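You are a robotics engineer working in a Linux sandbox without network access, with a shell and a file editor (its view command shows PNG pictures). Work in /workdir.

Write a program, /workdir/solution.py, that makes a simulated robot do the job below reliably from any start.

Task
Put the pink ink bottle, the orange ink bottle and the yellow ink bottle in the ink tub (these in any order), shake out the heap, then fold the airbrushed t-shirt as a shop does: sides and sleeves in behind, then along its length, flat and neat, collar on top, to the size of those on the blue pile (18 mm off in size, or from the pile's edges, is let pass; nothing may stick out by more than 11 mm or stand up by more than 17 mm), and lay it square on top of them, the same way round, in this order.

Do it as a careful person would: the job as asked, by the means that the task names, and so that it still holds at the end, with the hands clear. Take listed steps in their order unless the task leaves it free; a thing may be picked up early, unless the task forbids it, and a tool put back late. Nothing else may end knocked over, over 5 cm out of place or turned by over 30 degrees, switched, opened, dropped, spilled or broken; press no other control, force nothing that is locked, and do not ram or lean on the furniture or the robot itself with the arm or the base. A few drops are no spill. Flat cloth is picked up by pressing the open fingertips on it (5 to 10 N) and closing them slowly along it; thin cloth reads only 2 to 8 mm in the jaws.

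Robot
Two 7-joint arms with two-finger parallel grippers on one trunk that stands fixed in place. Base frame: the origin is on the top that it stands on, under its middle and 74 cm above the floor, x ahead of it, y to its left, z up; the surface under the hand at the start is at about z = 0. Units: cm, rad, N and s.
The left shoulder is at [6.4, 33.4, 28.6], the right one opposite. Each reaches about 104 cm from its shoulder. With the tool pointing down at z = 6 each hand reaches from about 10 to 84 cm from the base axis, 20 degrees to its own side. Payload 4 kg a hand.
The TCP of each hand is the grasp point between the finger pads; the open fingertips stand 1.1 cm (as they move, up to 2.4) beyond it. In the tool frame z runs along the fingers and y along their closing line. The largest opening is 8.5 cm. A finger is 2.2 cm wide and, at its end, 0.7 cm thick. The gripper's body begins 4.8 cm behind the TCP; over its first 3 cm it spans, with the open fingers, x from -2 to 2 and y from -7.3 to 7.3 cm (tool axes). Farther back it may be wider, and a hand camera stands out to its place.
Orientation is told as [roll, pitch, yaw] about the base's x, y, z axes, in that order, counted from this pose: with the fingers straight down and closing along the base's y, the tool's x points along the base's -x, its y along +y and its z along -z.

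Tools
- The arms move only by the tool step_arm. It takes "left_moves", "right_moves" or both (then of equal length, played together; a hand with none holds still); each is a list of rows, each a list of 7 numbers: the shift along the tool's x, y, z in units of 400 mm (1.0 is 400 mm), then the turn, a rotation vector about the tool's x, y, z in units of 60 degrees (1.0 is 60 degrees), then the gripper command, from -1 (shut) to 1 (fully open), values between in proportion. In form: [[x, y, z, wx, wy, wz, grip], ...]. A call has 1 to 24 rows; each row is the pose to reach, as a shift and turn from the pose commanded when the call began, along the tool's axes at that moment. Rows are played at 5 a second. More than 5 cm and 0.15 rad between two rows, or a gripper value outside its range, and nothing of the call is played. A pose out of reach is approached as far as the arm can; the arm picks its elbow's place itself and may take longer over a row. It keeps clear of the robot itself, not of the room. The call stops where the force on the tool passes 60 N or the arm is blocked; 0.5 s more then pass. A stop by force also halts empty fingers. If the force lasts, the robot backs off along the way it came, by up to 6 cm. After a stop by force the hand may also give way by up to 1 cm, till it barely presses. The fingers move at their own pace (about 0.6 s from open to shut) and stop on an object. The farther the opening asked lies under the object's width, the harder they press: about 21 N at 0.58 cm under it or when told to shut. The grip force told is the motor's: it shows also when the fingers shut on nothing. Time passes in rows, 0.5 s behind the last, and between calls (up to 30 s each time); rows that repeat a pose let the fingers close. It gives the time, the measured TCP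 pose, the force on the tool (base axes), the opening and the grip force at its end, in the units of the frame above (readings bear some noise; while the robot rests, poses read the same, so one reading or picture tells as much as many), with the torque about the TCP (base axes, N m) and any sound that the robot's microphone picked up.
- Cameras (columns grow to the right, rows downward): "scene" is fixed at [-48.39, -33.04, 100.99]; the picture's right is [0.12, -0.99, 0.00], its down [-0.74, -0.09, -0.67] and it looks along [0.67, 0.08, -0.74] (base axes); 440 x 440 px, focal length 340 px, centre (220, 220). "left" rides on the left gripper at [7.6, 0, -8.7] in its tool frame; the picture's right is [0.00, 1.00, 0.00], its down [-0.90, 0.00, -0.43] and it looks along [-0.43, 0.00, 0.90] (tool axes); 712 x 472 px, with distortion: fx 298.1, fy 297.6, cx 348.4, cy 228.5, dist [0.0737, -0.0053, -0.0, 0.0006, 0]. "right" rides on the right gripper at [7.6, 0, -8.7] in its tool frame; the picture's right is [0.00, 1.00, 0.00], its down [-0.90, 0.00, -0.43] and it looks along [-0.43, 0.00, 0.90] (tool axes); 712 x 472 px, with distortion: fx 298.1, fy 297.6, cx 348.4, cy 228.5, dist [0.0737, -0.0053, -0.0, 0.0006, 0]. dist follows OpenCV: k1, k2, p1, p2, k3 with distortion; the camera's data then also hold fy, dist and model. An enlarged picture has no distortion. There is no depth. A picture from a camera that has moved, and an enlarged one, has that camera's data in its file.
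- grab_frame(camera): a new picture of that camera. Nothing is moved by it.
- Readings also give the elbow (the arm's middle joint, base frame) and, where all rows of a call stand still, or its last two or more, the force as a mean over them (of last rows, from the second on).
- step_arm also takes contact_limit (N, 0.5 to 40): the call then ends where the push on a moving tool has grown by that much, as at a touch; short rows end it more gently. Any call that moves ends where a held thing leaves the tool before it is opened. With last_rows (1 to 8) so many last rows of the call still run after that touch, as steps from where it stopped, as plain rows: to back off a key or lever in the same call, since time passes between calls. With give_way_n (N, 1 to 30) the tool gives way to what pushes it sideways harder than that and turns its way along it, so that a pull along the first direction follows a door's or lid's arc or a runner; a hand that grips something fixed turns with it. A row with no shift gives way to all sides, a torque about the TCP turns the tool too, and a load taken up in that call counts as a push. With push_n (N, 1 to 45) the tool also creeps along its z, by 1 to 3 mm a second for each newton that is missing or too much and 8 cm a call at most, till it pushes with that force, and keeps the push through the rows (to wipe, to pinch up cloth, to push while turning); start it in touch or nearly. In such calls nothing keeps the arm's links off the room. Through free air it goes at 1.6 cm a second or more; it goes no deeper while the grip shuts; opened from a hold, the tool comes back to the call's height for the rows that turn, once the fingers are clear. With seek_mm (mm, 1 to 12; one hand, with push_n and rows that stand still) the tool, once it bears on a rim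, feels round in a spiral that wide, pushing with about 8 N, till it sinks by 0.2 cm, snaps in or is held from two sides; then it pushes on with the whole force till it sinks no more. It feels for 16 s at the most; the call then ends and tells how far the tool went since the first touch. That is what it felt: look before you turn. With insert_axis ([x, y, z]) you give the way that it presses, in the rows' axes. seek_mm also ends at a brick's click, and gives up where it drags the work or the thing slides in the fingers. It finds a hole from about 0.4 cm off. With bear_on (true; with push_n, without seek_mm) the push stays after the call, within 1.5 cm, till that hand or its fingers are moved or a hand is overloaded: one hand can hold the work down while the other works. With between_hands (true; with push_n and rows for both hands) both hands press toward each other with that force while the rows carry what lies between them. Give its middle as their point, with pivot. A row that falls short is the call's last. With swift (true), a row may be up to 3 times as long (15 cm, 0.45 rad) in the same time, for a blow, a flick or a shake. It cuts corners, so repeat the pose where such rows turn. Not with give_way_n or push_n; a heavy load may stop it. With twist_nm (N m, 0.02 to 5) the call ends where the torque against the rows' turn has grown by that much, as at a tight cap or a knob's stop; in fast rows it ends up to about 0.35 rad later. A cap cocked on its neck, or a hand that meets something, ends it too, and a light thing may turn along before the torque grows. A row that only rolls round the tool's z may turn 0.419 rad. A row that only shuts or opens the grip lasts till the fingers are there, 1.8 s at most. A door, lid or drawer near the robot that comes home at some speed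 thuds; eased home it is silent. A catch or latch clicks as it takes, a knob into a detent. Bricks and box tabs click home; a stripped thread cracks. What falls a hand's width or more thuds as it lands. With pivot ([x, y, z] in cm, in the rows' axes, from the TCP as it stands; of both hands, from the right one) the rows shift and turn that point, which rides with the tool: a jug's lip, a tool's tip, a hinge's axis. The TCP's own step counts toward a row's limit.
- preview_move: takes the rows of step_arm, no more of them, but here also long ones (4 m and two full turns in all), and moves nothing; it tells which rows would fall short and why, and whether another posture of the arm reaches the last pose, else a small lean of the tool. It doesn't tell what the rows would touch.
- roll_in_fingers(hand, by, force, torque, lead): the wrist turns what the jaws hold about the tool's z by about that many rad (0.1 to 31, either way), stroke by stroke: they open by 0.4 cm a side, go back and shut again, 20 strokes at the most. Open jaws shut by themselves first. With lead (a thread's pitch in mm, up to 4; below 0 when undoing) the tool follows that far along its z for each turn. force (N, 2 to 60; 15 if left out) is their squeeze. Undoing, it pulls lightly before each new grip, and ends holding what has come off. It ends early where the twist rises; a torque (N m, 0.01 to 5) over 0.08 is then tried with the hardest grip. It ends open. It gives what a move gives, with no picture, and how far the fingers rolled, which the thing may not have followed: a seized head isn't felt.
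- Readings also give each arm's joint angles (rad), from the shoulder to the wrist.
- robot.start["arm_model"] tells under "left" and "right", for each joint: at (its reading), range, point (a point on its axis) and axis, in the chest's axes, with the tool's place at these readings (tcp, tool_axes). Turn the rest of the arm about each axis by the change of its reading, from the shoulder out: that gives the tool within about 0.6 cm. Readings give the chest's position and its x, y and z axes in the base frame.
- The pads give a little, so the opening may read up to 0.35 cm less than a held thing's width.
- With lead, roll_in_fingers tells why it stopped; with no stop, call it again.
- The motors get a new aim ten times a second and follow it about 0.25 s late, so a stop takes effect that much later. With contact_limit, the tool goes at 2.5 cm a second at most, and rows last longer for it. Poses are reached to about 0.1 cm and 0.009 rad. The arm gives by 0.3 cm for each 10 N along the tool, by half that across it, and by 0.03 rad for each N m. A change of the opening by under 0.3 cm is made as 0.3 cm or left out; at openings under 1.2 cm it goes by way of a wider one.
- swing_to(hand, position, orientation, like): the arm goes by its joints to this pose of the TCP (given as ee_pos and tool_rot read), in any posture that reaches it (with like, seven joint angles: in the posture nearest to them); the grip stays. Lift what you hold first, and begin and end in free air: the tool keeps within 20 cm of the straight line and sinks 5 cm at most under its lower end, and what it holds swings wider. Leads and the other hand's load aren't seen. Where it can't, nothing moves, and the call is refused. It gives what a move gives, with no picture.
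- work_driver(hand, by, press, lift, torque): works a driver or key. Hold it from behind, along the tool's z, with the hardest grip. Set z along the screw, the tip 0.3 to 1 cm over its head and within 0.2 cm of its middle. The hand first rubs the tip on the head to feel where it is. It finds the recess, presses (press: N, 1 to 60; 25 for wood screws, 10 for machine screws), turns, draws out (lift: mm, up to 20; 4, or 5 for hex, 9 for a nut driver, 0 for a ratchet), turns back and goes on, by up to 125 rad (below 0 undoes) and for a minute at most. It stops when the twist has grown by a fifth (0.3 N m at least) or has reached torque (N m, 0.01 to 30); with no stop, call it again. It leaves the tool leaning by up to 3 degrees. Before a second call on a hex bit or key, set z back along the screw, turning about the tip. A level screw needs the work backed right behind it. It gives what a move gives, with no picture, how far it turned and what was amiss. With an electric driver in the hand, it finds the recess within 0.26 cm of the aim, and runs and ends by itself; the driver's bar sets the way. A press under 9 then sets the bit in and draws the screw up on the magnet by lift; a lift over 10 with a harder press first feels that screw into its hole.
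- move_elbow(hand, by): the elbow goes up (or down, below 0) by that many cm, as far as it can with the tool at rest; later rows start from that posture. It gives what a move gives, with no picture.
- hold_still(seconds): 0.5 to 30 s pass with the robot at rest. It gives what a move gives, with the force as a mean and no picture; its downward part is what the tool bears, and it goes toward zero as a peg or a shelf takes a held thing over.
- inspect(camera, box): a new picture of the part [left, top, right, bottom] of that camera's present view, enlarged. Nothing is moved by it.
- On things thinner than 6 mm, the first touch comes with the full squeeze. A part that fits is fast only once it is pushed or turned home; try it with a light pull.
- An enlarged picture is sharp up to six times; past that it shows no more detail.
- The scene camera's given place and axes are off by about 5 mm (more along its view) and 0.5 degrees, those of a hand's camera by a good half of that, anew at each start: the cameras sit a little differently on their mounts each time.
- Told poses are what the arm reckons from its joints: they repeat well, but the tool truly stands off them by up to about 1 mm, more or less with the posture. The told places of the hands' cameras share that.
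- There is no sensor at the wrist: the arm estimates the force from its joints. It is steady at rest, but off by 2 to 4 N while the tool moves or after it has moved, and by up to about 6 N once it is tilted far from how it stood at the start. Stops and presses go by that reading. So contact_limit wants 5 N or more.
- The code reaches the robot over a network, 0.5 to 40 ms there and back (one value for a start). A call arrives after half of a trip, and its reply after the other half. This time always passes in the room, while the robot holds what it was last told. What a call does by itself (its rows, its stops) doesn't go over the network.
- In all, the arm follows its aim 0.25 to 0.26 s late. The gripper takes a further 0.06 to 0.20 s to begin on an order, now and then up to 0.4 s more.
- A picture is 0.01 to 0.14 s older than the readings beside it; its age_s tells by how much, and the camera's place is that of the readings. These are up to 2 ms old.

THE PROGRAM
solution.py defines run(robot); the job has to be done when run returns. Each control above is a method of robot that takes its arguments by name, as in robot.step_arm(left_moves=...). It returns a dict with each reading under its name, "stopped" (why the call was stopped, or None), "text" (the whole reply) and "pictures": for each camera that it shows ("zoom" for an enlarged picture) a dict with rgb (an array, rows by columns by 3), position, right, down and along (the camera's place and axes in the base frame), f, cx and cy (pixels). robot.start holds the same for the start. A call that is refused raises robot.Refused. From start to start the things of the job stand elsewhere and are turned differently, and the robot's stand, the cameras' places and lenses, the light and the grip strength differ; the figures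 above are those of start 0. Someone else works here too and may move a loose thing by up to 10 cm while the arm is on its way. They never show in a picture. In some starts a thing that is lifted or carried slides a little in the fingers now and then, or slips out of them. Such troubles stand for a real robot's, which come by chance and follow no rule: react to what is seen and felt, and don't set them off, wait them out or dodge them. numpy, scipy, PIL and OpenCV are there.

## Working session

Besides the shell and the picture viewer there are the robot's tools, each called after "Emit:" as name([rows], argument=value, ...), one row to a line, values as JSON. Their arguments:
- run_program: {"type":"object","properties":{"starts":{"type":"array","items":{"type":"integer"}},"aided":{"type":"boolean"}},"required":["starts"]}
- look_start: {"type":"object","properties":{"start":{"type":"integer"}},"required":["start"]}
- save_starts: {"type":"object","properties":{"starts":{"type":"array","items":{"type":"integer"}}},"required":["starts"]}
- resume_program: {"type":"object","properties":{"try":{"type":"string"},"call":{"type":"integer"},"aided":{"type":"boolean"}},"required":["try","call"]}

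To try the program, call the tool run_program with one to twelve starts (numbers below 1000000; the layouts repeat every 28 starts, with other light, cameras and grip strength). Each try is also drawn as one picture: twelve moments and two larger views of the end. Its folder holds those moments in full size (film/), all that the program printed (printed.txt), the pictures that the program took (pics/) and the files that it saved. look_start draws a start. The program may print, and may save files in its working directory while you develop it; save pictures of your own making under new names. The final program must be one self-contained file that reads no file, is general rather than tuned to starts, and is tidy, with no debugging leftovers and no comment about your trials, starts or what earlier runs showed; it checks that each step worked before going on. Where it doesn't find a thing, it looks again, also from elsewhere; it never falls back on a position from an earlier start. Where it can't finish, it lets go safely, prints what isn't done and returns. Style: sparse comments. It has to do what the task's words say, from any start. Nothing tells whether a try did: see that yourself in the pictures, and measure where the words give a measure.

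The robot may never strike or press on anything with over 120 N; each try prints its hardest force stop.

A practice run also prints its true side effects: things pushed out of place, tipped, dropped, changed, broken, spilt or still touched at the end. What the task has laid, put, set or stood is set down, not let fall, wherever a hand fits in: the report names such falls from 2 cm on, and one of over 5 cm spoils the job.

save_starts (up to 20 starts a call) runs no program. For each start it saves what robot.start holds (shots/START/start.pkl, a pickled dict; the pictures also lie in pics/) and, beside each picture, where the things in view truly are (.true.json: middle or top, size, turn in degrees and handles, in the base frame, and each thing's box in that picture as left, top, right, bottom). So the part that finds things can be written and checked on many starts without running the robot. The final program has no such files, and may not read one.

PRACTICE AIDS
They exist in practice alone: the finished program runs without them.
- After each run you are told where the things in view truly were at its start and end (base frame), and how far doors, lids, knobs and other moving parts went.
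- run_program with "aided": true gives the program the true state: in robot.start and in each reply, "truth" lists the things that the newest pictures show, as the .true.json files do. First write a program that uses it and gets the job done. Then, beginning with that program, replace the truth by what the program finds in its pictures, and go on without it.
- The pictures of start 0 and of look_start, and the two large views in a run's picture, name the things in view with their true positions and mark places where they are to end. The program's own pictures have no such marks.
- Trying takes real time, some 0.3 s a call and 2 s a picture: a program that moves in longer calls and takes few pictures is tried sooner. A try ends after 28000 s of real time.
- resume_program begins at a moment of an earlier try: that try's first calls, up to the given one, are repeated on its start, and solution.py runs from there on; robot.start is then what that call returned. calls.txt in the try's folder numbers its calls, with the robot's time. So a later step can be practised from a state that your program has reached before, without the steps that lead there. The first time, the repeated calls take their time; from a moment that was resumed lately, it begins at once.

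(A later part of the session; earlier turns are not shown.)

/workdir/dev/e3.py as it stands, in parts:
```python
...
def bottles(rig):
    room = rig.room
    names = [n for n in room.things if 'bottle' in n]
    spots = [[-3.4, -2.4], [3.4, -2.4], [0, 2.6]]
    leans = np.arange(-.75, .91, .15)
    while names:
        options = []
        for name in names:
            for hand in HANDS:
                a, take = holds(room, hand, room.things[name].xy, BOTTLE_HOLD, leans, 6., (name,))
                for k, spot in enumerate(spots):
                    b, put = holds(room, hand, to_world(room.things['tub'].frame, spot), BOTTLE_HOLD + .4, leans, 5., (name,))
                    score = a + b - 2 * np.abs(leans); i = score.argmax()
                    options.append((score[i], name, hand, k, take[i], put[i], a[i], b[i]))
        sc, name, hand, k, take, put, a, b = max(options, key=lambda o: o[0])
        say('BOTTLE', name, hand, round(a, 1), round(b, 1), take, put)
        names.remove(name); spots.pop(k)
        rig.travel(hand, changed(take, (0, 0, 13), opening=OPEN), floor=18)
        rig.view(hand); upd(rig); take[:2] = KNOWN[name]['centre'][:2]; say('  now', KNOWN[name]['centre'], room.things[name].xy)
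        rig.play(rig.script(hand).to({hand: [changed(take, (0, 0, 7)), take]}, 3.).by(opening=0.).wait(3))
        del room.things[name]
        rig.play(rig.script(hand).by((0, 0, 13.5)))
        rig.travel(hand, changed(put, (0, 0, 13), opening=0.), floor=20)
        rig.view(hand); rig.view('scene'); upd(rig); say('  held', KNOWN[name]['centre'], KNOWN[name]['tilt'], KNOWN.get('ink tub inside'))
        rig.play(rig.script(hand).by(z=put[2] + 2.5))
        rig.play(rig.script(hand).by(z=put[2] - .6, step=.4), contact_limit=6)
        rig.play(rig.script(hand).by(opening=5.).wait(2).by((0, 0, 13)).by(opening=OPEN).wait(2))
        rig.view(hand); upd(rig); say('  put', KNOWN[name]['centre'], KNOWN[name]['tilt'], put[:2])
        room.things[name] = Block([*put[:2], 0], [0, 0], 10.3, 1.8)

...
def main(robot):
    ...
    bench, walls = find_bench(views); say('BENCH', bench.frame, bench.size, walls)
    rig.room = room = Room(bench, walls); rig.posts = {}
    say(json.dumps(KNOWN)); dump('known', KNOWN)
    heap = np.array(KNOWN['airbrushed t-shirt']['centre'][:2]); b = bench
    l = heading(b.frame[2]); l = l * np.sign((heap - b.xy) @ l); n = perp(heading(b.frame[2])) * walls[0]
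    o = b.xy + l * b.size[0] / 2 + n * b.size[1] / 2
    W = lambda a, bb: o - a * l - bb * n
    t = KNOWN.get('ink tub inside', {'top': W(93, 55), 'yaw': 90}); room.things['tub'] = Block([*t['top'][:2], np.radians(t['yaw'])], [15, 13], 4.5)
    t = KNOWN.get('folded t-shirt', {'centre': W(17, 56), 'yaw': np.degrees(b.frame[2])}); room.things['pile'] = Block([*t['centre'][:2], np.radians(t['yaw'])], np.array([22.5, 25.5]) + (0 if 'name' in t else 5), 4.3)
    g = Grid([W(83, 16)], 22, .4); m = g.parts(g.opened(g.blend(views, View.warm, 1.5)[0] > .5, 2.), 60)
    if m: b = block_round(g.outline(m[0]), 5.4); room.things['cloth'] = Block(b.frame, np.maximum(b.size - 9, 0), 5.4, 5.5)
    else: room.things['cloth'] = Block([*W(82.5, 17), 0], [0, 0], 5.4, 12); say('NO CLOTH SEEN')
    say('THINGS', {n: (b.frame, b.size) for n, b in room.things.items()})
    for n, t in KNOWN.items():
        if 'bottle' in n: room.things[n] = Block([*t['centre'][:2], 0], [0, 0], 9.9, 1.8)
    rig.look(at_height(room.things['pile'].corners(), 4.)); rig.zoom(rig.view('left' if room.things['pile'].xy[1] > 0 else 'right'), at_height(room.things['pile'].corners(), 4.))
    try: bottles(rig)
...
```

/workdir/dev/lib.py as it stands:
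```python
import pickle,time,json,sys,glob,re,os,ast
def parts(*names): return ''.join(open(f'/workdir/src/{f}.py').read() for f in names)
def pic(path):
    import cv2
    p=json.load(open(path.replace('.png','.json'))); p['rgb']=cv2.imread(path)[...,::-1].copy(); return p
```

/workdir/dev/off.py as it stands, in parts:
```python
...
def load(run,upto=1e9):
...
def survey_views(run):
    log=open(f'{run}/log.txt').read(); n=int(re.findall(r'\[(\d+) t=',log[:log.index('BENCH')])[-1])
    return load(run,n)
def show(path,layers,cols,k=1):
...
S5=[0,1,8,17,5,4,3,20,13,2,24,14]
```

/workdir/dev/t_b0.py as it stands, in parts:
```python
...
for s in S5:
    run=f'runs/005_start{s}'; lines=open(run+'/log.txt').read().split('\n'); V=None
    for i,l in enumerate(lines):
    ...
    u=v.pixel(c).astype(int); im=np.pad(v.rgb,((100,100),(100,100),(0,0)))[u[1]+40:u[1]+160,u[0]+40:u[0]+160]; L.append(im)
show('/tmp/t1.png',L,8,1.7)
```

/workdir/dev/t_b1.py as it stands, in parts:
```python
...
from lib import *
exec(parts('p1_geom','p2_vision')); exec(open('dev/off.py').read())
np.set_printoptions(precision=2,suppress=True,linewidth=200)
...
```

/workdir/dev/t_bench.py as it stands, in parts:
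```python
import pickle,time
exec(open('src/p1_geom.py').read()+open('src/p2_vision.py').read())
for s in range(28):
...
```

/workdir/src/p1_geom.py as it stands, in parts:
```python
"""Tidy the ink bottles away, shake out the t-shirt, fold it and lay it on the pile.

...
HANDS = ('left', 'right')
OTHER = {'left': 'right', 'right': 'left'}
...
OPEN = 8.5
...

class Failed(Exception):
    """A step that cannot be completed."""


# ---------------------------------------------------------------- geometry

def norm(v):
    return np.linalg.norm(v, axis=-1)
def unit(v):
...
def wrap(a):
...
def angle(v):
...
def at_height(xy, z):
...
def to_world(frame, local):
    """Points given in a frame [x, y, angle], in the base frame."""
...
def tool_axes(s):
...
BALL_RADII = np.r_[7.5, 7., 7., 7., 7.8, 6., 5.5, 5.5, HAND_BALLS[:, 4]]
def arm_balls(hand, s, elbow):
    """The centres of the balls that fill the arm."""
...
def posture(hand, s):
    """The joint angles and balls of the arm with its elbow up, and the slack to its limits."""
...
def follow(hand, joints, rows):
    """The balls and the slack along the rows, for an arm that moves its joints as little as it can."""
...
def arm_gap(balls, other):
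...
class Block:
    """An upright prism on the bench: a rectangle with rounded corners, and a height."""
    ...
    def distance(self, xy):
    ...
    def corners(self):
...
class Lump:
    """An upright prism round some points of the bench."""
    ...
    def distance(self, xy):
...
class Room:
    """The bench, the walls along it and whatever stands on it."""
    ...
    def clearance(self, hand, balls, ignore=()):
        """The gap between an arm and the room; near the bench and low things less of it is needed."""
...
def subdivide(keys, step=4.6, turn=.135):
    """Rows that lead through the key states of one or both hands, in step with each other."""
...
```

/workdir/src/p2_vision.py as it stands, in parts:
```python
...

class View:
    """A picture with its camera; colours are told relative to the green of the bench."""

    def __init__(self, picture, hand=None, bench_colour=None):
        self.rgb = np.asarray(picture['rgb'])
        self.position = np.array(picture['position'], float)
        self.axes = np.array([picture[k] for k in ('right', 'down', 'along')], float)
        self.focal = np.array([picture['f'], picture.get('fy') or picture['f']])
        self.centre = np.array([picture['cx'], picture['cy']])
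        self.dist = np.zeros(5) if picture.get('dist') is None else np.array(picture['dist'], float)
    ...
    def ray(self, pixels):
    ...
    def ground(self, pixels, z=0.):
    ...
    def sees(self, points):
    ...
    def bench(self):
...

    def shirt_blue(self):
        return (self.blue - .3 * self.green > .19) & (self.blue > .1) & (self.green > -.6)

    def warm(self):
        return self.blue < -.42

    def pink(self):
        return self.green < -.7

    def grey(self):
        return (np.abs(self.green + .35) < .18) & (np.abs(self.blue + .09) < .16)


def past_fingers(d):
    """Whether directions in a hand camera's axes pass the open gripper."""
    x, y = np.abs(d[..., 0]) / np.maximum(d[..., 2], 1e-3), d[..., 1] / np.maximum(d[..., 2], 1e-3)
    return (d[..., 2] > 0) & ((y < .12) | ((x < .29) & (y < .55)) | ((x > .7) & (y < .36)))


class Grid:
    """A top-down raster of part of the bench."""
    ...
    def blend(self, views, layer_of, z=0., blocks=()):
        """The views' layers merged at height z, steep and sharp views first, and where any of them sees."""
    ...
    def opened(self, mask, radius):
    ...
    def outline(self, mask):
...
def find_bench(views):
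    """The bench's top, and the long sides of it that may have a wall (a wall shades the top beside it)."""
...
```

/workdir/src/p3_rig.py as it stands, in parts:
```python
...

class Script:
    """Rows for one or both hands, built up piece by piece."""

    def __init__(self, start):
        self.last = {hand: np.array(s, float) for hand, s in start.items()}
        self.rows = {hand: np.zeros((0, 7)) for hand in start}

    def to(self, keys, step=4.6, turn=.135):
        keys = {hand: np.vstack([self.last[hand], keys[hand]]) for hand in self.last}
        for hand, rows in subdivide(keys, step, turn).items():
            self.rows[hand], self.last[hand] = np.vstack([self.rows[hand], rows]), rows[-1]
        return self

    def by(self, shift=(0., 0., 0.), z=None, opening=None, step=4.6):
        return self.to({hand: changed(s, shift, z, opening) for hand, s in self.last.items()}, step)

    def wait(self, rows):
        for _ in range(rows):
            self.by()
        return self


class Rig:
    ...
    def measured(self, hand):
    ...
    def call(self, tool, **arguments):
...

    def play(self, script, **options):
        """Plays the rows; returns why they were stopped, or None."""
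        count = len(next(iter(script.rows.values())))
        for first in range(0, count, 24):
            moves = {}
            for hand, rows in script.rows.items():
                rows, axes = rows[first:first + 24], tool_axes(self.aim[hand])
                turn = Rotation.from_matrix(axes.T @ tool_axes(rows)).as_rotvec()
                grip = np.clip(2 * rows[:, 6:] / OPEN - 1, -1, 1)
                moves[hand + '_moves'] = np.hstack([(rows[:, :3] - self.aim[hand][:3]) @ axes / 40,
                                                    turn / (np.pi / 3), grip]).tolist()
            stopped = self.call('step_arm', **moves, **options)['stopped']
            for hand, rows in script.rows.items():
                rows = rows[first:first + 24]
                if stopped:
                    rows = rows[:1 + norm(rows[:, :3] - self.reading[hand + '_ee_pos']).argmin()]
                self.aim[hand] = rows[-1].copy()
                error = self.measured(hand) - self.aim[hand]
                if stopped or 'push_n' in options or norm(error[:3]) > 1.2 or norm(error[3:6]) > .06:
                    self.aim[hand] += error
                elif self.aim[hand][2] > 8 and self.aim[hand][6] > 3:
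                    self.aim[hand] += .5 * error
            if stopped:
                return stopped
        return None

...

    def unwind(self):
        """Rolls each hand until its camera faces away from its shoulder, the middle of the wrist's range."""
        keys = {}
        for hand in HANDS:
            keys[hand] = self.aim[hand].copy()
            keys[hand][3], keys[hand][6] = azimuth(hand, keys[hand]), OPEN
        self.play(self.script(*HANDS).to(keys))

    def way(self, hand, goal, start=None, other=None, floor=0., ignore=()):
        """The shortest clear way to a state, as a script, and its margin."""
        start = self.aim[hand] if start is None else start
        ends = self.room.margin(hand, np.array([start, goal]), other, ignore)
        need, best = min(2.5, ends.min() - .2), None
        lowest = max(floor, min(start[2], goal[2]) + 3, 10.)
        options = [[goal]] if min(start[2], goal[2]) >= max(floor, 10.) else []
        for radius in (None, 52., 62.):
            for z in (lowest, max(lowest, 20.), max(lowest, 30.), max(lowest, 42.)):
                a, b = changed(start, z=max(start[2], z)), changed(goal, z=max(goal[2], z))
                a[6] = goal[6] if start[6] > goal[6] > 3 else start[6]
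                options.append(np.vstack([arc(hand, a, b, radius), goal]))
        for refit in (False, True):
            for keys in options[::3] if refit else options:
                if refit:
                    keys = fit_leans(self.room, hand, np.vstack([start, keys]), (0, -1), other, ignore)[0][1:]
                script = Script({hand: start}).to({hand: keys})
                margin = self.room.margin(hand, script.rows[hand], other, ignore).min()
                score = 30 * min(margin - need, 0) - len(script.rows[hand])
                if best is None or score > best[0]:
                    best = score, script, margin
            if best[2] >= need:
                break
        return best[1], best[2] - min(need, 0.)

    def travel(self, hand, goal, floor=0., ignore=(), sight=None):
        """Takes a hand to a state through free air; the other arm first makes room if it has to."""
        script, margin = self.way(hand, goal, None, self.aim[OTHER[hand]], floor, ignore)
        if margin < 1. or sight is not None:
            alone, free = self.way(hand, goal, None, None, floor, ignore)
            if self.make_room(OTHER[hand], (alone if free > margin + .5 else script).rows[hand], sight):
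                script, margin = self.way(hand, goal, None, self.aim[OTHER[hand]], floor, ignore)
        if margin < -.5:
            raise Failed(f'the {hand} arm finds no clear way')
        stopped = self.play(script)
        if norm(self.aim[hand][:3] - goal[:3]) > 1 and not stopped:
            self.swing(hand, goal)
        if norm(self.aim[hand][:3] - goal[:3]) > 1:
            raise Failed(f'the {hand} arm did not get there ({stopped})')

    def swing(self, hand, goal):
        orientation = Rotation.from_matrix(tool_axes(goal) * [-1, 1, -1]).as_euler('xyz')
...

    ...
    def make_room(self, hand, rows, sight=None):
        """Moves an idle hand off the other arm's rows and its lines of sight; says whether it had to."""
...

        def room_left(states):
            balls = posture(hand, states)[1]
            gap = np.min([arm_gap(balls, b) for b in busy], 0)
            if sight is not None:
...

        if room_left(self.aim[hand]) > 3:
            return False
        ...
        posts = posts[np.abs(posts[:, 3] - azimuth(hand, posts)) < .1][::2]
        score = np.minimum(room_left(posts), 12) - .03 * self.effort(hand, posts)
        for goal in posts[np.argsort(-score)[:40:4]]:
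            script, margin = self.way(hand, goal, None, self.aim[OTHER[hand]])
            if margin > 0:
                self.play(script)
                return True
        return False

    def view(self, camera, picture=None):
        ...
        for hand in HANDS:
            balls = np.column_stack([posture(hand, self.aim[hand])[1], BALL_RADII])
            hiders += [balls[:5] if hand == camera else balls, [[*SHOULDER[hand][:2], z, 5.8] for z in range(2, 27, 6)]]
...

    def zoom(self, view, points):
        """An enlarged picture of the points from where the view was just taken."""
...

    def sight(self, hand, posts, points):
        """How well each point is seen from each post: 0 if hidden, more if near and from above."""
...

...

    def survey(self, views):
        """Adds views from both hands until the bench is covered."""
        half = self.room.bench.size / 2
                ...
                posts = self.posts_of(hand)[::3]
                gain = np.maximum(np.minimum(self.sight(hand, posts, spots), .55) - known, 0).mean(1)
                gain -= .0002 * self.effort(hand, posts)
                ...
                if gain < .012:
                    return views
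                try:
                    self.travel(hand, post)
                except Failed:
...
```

```bash
cd /workdir; python - <<'EOF'
s=open('src/p1_geom.py').read()
s=s.replace('''class Failed(Exception):
    """A step that cannot be completed."""
''','''class Failed(Exception):
    """A step that cannot be completed."""


class Slipped(Failed):
    """A hand has lost what it held."""
''')
open('src/p1_geom.py','w').write(s)

s=open('src/p2_vision.py').read()
a=s.index('    def shirt_blue(self):'); b=s.index('def past_fingers')
s=s[:a]+'''    def shirt_blue(self):
        """From 0 on the bench to 1 on the shirts."""
        return np.clip((self.blue - .6 * self.green) / .42, 0, 1)

    def grey(self):
        return (np.abs(self.green + .35) < .19) & (np.abs(self.blue + .05) < .2)

    def inked(self, ink=None):
        """Where the picture is strongly pink, orange or yellow, or has one of these inks' hue."""
        green, blue = self.green + .35, self.blue + .09
        if ink is None:
            return (np.hypot(green, blue) > .55) & (blue < -.1) & (blue < -.8 * green)
        hue = np.degrees(np.arctan2(blue, green)) % 360
        return (np.hypot(green, blue) > .85) & (hue > INKS[ink][0]) & (hue < INKS[ink][1])

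    def shirt(self):
        return np.maximum(self.shirt_blue(), self.inked())


'''+s[b:]
s+='''

def fit_rectangle(grid, evidence, size, height, free_size=False):
    """The rectangle that best parts the evidence (1 thing, -1 not, 0 unseen), and how well it does."""
    def weights(distance):
        return np.where(distance < -2, .3, -np.tanh(distance / .25) * (distance < 2))

    evidence, best = evidence.astype(np.float32), None
    patch = Grid([[0, 0]], grid.cell * np.ceil((norm(size) / 2 + 2) / grid.cell), grid.cell)
    for turn in np.arange(24) * np.pi / 24:
        kernel = weights(Block([0, 0, turn], size, 0).distance(patch.xy)).astype(np.float32)
        score = cv2.filter2D(evidence, -1, kernel, borderType=cv2.BORDER_CONSTANT)
        if best is None or score.max() > best[0]:
            best = score.max(), [*grid.xy.reshape(-1, 2)[score.argmax()], turn]
    near = Block(best[1], size, 0).distance(grid.xy) < 5
    xy, evidence = grid.xy[near], evidence[near]

    def block(p):
        return Block(best[1] + p[:3] * [1, 1, .1], size + (p[3:] if free_size else 0), height)

    def misfit(p):
        w = weights(block(p).distance(xy))
        return -(w @ evidence) / np.abs(w).sum()

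    count = 5 if free_size else 3
    simplex = np.vstack([np.zeros(count), .6 * np.eye(count)])
    fit = optimize.minimize(misfit, simplex[0], method='Nelder-Mead',
                            options={'initial_simplex': simplex, 'xatol': .04, 'fatol': 1e-3})
    return block(fit.x), -fit.fun
'''
s=s.replace("class View:\n","INKS = {'pink': (175, 228), 'orange': (250, 295), 'yellow': (295, 328)}  # hue, degrees\n\n\nclass View:\n")
open('src/p2_vision.py','w').write(s)

s=open('src/p3_rig.py').read()
a=s.index('class Script:'); b=s.index('    def by(self')
s=s[:a]+'''class Script(dict):
    """Rows of states for one or both hands, built up piece by piece."""

    def __init__(self, start):
        super().__init__({hand: np.zeros((0, 7)) for hand in start})
        self.last = {hand: np.array(s, float) for hand, s in start.items()}

    def to(self, keys, step=4.6, turn=.135):
        keys = {hand: np.vstack([self.last[hand], keys[hand]]) for hand in self}
        for hand, rows in subdivide(keys, step, turn).items():
            self[hand], self.last[hand] = np.vstack([self[hand], rows]), rows[-1]
        return self

'''+s[b:]
a=s.index('    def play(self'); b=s.index('    def unwind(')
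s=s[:a]+'''    def balls(self, hand):
        return arm_balls(hand, self.aim[hand], np.array(self.reading[hand + '_elbow'], float))

    def play(self, rows, **options):
        """Plays the hands' rows; returns why they were stopped, or None."""
        scale = 3 if options.get('swift') else 1
        while len(next(iter(rows.values()))):
            rows, moves = self.script(*rows).to(rows, 4.9 * scale, .145 * scale), {}
            for hand in rows:
                now, axes = rows[hand][:24], tool_axes(self.aim[hand])
                turn = Rotation.from_matrix(axes.T @ tool_axes(now)).as_rotvec()
                moves[hand + '_moves'] = np.hstack([(now[:, :3] - self.aim[hand][:3]) @ axes / 40, turn / (np.pi / 3),
                                                    np.clip(2 * now[:, 6:] / OPEN - 1, -1, 1)]).tolist()
            stopped = self.call('step_arm', **moves, **options)['stopped']
            for hand in rows:
                now = rows[hand][:24]
                self.aim[hand] = now[norm(now[:, :3] - self.reading[hand + '_ee_pos']).argmin() if stopped else -1].copy()
                error = self.measured(hand) - self.aim[hand]
                if stopped or 'push_n' in options or norm(error[:3]) > 1.2 or norm(error[3:6]) > .06:
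                    self.aim[hand] += error
                elif self.aim[hand][2] > 8 and self.aim[hand][6] > 3:
                    self.aim[hand] += .5 * error
            if stopped and 'left the tool' in stopped:
                raise Slipped(stopped)
            if stopped:
                return stopped
            rows = {hand: r[24:] for hand, r in rows.items()}
        return None

    def margin(self, rows, ignore=(), alone=False, drift=False):
        """Row by row, the least margin of the moving hands, with their elbows up or drifting as they will."""
        arms = {hand: follow(hand, self.reading[hand + '_joint angles'], r) if drift else posture(hand, r)[1:]
                for hand, r in rows.items()}
        gaps = [np.minimum(slack, self.room.clearance(hand, balls, ignore)) for hand, (balls, slack) in arms.items()]
        if not alone:
            gaps.append(arm_gap(*(arms[hand][0] if hand in arms else self.balls(hand) for hand in HANDS)))
        return np.min(gaps, 0)

    def glide(self, rows, ignore=()):
        """Plays rows through free air, pausing to lift an elbow that would drift into something."""
        while len(next(iter(rows.values()))):
            astray = self.margin(rows, ignore, drift=True) < np.minimum(self.margin(rows, ignore), 3.) - 1.
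            count = len(astray)
            if astray.any():
                aloft = np.flatnonzero(np.min([r[:, 2] for r in rows.values()], 0) > 8)
                before = aloft[aloft < astray.argmax() - 1]
                count = 1 + (before[-1] if len(before) else astray.argmax() + 1)
            stopped = self.play({hand: r[:count] for hand, r in rows.items()})
            if stopped:
                raise Failed(stopped)
            rows = {hand: r[count:] for hand, r in rows.items()}
            if count < len(astray):
                for hand in rows:
                    self.settle(hand, 2.5)

    def settle(self, hand, allowed=5.):
        """Brings a wandering elbow back up."""
        joints, balls, _ = posture(hand, self.aim[hand])
        twisted = np.abs(joints - self.reading[hand + '_joint angles']).max() > 1.2 and abs(joints[5]) > .4
        if self.aim[hand][2] > 8 and (twisted or norm(balls[4] - self.reading[hand + '_elbow']) > allowed):
            self.swing(hand, self.aim[hand])

'''+s[b:]
s=s.replace('script.rows[hand]','script[hand]').replace(').rows[hand]',')[hand]')
a=s.index('    def travel(self'); b=s.index('    def swing(')
s=s[:a]+'''    def travel(self, hand, goal, floor=0., ignore=(), sight=None):
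        """Takes a hand to a state through free air; the other arm first makes room if it has to."""
        script, margin = self.way(hand, goal, self.balls(OTHER[hand]), floor, ignore)
        if margin < 1. or sight is not None:
            alone, free = self.way(hand, goal, None, floor, ignore)
            if self.make_room(OTHER[hand], (alone if free > margin + .5 else script)[hand], sight):
                script, margin = self.way(hand, goal, self.balls(OTHER[hand]), floor, ignore)
        if margin < -.5:
            raise Failed(f'the {hand} arm finds no clear way')
        self.glide(script, ignore)
        if norm(self.aim[hand][:3] - goal[:3]) > 1 and self.aim[hand][2] > 8:
            self.swing(hand, goal)
        if norm(self.aim[hand][:3] - goal[:3]) > 1:
            raise Failed(f'the {hand} arm did not get there')

'''+s[b:]
s=s.replace('''def way(self, hand, goal, start=None, other=None, floor=0., ignore=()):
        """The shortest clear way to a state, as a script, and its margin."""
        start = self.aim[hand] if start is None else start
''','''def way(self, hand, goal, other, floor=0., ignore=()):
        """The shortest way to a state that clears the room and the other arm's balls, and its margin."""
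        start = self.aim[hand]
''')
s=s.replace("self.way(hand, goal, None, self.aim[OTHER[hand]])","self.way(hand, goal, self.balls(OTHER[hand]))")
s=s.replace('''        def room_left(states):
            balls = posture(hand, states)[1]
''','''        def room_left(balls):
''').replace("room_left(self.aim[hand])","room_left(self.balls(hand))").replace("room_left(posts)","room_left(posture(hand, posts)[1])")
s=s.replace('''            if margin > 0:
                self.play(script)
''','''            if margin > 0:
                self.glide(script)
                self.settle(hand)
''')
s=s.replace("np.column_stack([posture(hand, self.aim[hand])[1], BALL_RADII])","np.column_stack([self.balls(hand), BALL_RADII])")
a=s.index('    def zoom(self'); b=s.index('    def sight(')
s=s[:a]+s[b:]
open('src/p3_rig.py','w').write(s)
EOF
cat > src/p4_things.py <<'EOF'

# ---------------------------------------------------------------- the things on the bench

TUB_SIZE, TUB_HEIGHT = np.array([15., 13.]), 4.5
PILE_SIZE, PILE_HEIGHT = np.array([24.4, 21.5]), 4.1  # the size only starts the search
BOTTLE_RADIUS, BOTTLE_HEIGHT = 1.8, 9.9


def find_tub(room, views, near):
    grid = Grid(near, 16, .3)
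    evidence = np.minimum(*(grid.blend(views, lambda view: 1. * view.grey() - view.bench(), z)[0] for z in (.3, TUB_HEIGHT)))
    evidence[room.bench.distance(grid.xy) > 0] = 0
    tub, match = fit_rectangle(grid, evidence, TUB_SIZE, TUB_HEIGHT)
    return tub if match > .4 else None


def find_pile(views, near, height=PILE_HEIGHT):
    """The top shirt of the pile, its frame pointing from the print to the collar, and how clearly it was seen."""
    grid = Grid(near, 24, .25)
    cloth, seen = grid.blend(views, lambda view: np.maximum(view.shirt(), ~view.bench() & (view.light < 4.2)), height)
    pile, match = fit_rectangle(grid, (2 * cloth - 1) * seen, PILE_SIZE, height + .2, True)
    printed = (grid.blend(views, View.inked, height)[0] > .5) & (pile.distance(grid.xy) < 0)
    if grid.area(printed) < 25:
        return pile, 0.
    quarters = np.round(wrap(angle(pile.xy - grid.xy[printed].mean(0)) - pile.frame[2]) / (np.pi / 2))
    pile.frame[2] += quarters * np.pi / 2
    pile.size = pile.size[::-1] if quarters % 2 else pile.size
    return pile, match


def find_things(room, views):
    """Enters the pile, the heap, the tub and the rags in the room; returns what was not found."""
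    grid = Grid(room.bench.corners(), 2, .5)
    on_bench = room.bench.distance(grid.xy) < 1
    blue = grid.opened((grid.blend(views, View.shirt_blue, 2.)[0] > .7) & on_bench, 1.)
    inked = (grid.blend(views, View.inked, 2.)[0] > .5) & on_bench
    shirts = []
    for part in grid.parts(grid.opened(blue | inked, 2.5), 70):
        if grid.area(part & blue) > 100:
            shirts.append(part)
        else:
            room.things[f'rag at {grid.xy[part].mean(0).round(-1)}'] = Lump(grid.outline(part), 5.5)
    piles = [find_pile(views, grid.xy[part].mean(0)) for part in shirts]
    if piles and max(match for _, match in piles) > .4:
        room.things['pile'] = max(piles, key=lambda found: found[1])[0]
        heaps = [part for part in shirts if room.things['pile'].distance(grid.xy[part].mean(0)) > 0]
        if heaps:
            room.things['heap'] = Lump(grid.outline(heaps[0]), 9.)
    grey = np.minimum(grid.blend(views, View.grey, 2.)[0], 1 - 4 * grid.blend(views, View.bench, 2.)[0]) > .5
    for part in grid.parts(grid.opened(grey & (room.bench.distance(grid.xy) < -3), 2.), 50):
        tub = find_tub(room, views, grid.xy[part].mean(0))
        if tub:
            room.things['tub'] = tub
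            break
    spot_bottles(room, views, INKS)
    return [name for name in ('pile', 'heap', 'tub', *INKS) if name not in room.things]


def ink_spot(room, view, ink):
    """The pixel in the middle of a bottle's coloured body, or None."""
    _, _, stats, pixels = cv2.connectedComponentsWithStats(view.inked(ink).astype(np.uint8))
    coloured = [thing for name, thing in room.things.items() if name.startswith(('pile', 'heap', 'rag'))]
    for i in 1 + np.argsort(-stats[1:, 4])[:8]:
        point, low = at_height(view.ground(pixels[i], 5.), 5.), view.ground(pixels[i], 3.)
        area = stats[i, 4] * (norm(point - view.position) / view.focal[0]) ** 2
        around = point + np.array([[1.5, 0, 0], [-1.5, 0, 0], [0, 1.5, 0], [0, -1.5, 0]])
        if (2.5 < area < 28 and view.sees(around).all() and room.bench.distance(point) < 0
                and all(thing.distance(low) > 1.5 for thing in coloured)):
            return pixels[i]
    return None


def spot_bottles(room, views, inks):
    """Enters each bottle, as standing, where its best view shows it; returns the inks that were seen."""
    seen = []
    for ink in inks:
        spots = [(view, ink_spot(room, view, ink)) for view in views]
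        spots = [(view, pixel) for view, pixel in spots if pixel is not None]
        if spots:
            view, pixel = max(spots, key=lambda spot: spot[0].ray(spot[1])[2] ** 4 / spot[0].position[2])
            xy = view.ground(pixel, 5.)
            room.things[ink] = Block([*xy + .5 * unit(xy - view.position[:2]), 0], [0, 0], BOTTLE_HEIGHT + .4, BOTTLE_RADIUS)
            seen.append(ink)
    return seen


def look_round(rig):
    """Maps the bench and everything on it."""
    views = [rig.view(camera, rig.robot.start['pictures'][camera]) for camera in ('scene', *HANDS)]
    rig.room = Room(*find_bench(views))
    rig.unwind()
    views += [rig.view(hand) for hand in HANDS]
    for thorough in (.55, .9, 1.3):
        rig.survey(views, thorough)
        rig.room, rig.posts = Room(*find_bench(views)), {}
        missing = find_things(rig.room, views)
        if not missing:
            return
    raise Failed('not found: ' + ', '.join(missing))
EOF
python - <<'EOF'
s=open('/workdir/src/p3_rig.py').read()
s=s.replace("def survey(self, views):","def survey(self, views, thorough):").replace("Adds views from both hands until the bench is covered.","Adds views from both hands until every part of the bench has been seen about that well.")
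s=s.replace("spots), .55) - known","spots), thorough) - known").replace("                    return views\n","                    return\n").replace("                break\n        return views\n","                break\n")
open('/workdir/src/p3_rig.py','w').write(s)
EOF
cat > dev/t_th1.py <<'EOF'
import sys; sys.path.insert(0,'dev')
from lib import *
exec(parts('p1_geom','p2_vision','p4_things')); exec(open('dev/off.py').read())
np.set_printoptions(precision=1,suppress=True,linewidth=200)
for s in S5:
    run=f'runs/005_start{s}'; V=survey_views(run); K=pickle.load(open(run+'/known.pkl','rb')); room=Room(*find_bench(V)); t=time.time()
    miss=find_things(room,V); T=room.things
    print(s,round(time.time()-t,1),miss,[k for k in T if 'rag' in k],'bott',[norm(T[i].xy-K[i+' ink bottle']['centre'][:2]).round(1) for i in INKS if i in T],end=' ')
    if 'ink tub inside' in K and 'tub' in T: k=K['ink tub inside']; print('tub',T['tub'].xy-k['top'][:2],round((np.degrees(T['tub'].frame[2])-k['yaw']+90)%180-90,1),end=' ')
    if 'pile' in T: print('pile',T['pile'].frame[:2],np.degrees(T['pile'].frame[2]).round(),T['pile'].size,end=' ')
    if 'folded t-shirt' in K: k=K['folded t-shirt']; print(k['centre'],k['yaw'],k['size'],end='')
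    print()
    log=open(run+'/log.txt').read(); n=int(re.findall(r'\[(\d+) t=',log[:log.index('BOTTLE')])[-1])
    v=[x for x in load(run,n) if x.n==n-2]; p,m=find_pile(v,T['pile'].xy); print('      close',p.frame[:2],np.degrees(p.frame[2]).round(1),p.size,round(m,2),v[0].position)
EOF
python dev/t_th1.py
```

```text
0 3.8 [] ['rag at [ 50. -10.]'] bott [np.float64(0.6), np.float64(36.0), np.float64(1.4)] tub [0.1 0.3] -0.6 pile [ 11.4 -73.4] 351.0 [23.2 21.6] 
      close [ 10.  -74.6] 351.2 [22.7 19.7] 0.75 [ 18.9 -75.9  48. ]
1 4.1 [] ['rag at [ 60. -20.]'] bott [np.float64(0.6), np.float64(0.8), np.float64(0.7)] tub [-0.   0.5] -0.6 pile [ 22.3 -78.6] -1.0 [23.1 21.4] [22.8, -79.5, 1.0] -92.0 [21.5, 24.4, 2.1]
      close [ 22.4 -79.9] -1.9 [22.3 20.2] 0.89 [ 23.1 -76.4  49.1]
8 3.8 [] ['rag at [ 60. -10.]'] bott [np.float64(0.1), np.float64(0.4), np.float64(0.3)] tub [-0.1  0.2] -0.3 pile [ 18.1 -69.8] 1.0 [23.7 20.5] [18.4, -69.3, 1.0] -90.0 [21.5, 24.4, 2.1]
      close [ 17.6 -69.8] 1.4 [22.6 20.4] 0.89 [ 19.5 -68.2  49. ]
17 4.0 [] ['rag at [ 50. -20.]'] bott [np.float64(0.5), np.float64(0.2), np.float64(0.4)] tub [ 0.2 -0.6] -0.3 pile [ 10.6 -86.2] -0.0 [23.  21.7] 
      close [ 10.5 -86.8] -0.1 [22.8 20.3] 0.87 [ 20.5 -84.9  48. ]
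5 3.7 [] ['rag at [ 60. -10.]'] bott [np.float64(0.3), np.float64(0.3), np.float64(0.5)] tub [0.1 0.4] -0.7 pile [ 22.9 -70.7] -3.0 [22.8 21.1] [23.4, -71.0, 1.0] -96.0 [21.5, 24.4, 2.1]
      close [ 22.5 -71.1] 355.4 [22.1 20.1] 0.88 [ 19.7 -68.   37.1]
4 4.0 [] ['rag at [ 60. -20.]'] bott [np.float64(0.2), np.float64(0.3), np.float64(0.4)] tub [-0.  0.] -0.5 pile [ 22.2 -80. ] 1.0 [24.  20.8] [22.6, -79.8, 1.0] -90.0 [21.5, 24.4, 2.1]
      close [ 21.6 -80.3] 0.0 [22.2 20.2] 0.89 [ 23.  -76.5  48.8]
3 4.0 [] ['rag at [-10.  20.]'] bott [np.float64(0.3), np.float64(0.6), np.float64(0.5)] tub [ 0.3 -0. ] 0.2 pile [32.8 80.7] 172.0 [22.3 21.3] [32.1, 81.4, 1.0] 81.0 [21.5, 24.4, 2.1]
      close [32.8 81.3] 171.2 [22.3 20.2] 0.88 [30.3 80.9 48.2]
20 3.7 [] ['rag at [-10.  20.]'] bott [np.float64(0.1), np.float64(0.3), np.float64(0.1)] tub [0.1 0. ] 0.4 pile [28.2 83.4] -183.0 [23.7 21.5] [28.1, 83.5, 1.0] 86.0 [21.5, 24.4, 2.1]
      close [28.9 83.9] 176.4 [22.5 20.1] 0.88 [27.  87.8 47.4]
13 3.8 [] ['rag at [-10.  20.]'] bott [np.float64(0.2), np.float64(0.2), np.float64(0.4)] tub [ 0.1 -0.1] -0.2 pile [31.5 79.1] 161.0 [25.  21.6] 
      close [32.7 79.8] 160.5 [22.1 20.1] 0.89 [30.1 77.7 48.8]
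2 6.3 [] ['rag at [-10.  20.]'] bott [np.float64(0.4), np.float64(0.5), np.float64(0.6)] tub [-0.2 -0.2] -0.0 pile [60.4 36.7] 125.0 [24.5 21.7] [61.4, 36.4, 3.1] 40.0 [21.5, 24.4, 2.1]
      close [61.9 36.1] 127.8 [21.9 20. ] 0.61 [61.8 33.  37.1]
24 6.2 [] ['rag at [-10.  20.]'] bott [np.float64(0.1), np.float64(0.3), np.float64(0.2)] tub [-0.4 -0. ] 0.9 pile [65.  34.4] 143.0 [23.9 20.8] [64.5, 34.0, 1.0] 54.0 [21.5, 24.4, 2.1]
      close [65.8 34.4] 143.8 [22.5 20.4] 0.76 [61.7 32.9 36.9]
14 6.3 [] ['rag at [-0. 20.]'] bott [np.float64(0.2), np.float64(0.6), np.float64(0.3)] tub [-0.1 -0.1] -0.6 pile [73.2 35.8] 137.0 [23.  20.5] [72.1, 35.9, 1.0] 47.0 [21.5, 24.4, 2.1]
      close [73.6 35.6] 137.3 [21.8 19.9] 0.86 [70.8 33.2 37. ]
```

```bash
cd /workdir; cat > dev/t_th2.py <<'EOF'
import sys; sys.path.insert(0,'dev')
from lib import *
exec(parts('p1_geom','p2_vision','p4_things')); exec(open('dev/off.py').read())
np.set_printoptions(precision=1,suppress=True,linewidth=200)
L=[]
for s in (5,24,20):
    run=f'runs/005_start{s}'; K=pickle.load(open(run+'/known.pkl','rb')); k=K['folded t-shirt']
    log=open(run+'/log.txt').read(); n=int(re.findall(r'\[(\d+) t=',log[:log.index('BOTTLE')])[-1])
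    v=[x for x in load(run,n) if x.n==n]; p,m=find_pile(v,np.array(k['centre'][:2]))
    g=Grid([[0,0]],17,.06); g.xy=to_world(p.frame,g.xy)
    im=np.stack([g.blend(v,lambda w:w.rgb[...,c],4.1)[0] for c in range(3)],-1)
    im[np.abs(p.distance(g.xy))<.04]=(255,0,0); im[np.abs(Block([*k['centre'][:2],np.radians(k['yaw'])],k['size'][:2],0).distance(g.xy))<.04]=(255,255,0)
    L.append(im); print(k)
show('/tmp/t1.png',L,3,1)
run='runs/005_start0'; V=survey_views(run); room=Room(*find_bench(V)); find_things(room,V)
for v in V:
    p=ink_spot(room,v,'orange'); print(v.name,p,p is not None and v.ground(p,5))
EOF
python dev/t_th2.py
```

```text
{'name': 'folded t-shirt', 'centre': [23.4, -71.0, 1.0], 'size': [21.5, 24.4, 2.1], 'yaw': -96.0, 'tilt': 0, 'foot_top_z': [-0.2, 2.2]}
{'name': 'folded t-shirt', 'centre': [64.5, 34.0, 1.0], 'size': [21.5, 24.4, 2.1], 'yaw': 54.0, 'tilt': 0, 'foot_top_z': [-0.2, 2.2]}
{'name': 'folded t-shirt', 'centre': [28.1, 83.5, 1.0], 'size': [21.5, 24.4, 2.1], 'yaw': 86.0, 'tilt': 0, 'foot_top_z': [-0.2, 2.2]}
000_scene [186.2 281.6] [  9.8 -15. ]
000_left None False
000_right None False
003_left None False
004_right [139.  208.7] [ 45.  -23.4]
006_left None False
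009_left None False
011_right None False
014_left [606.5 175.5] [  9.7 -14.6]
```

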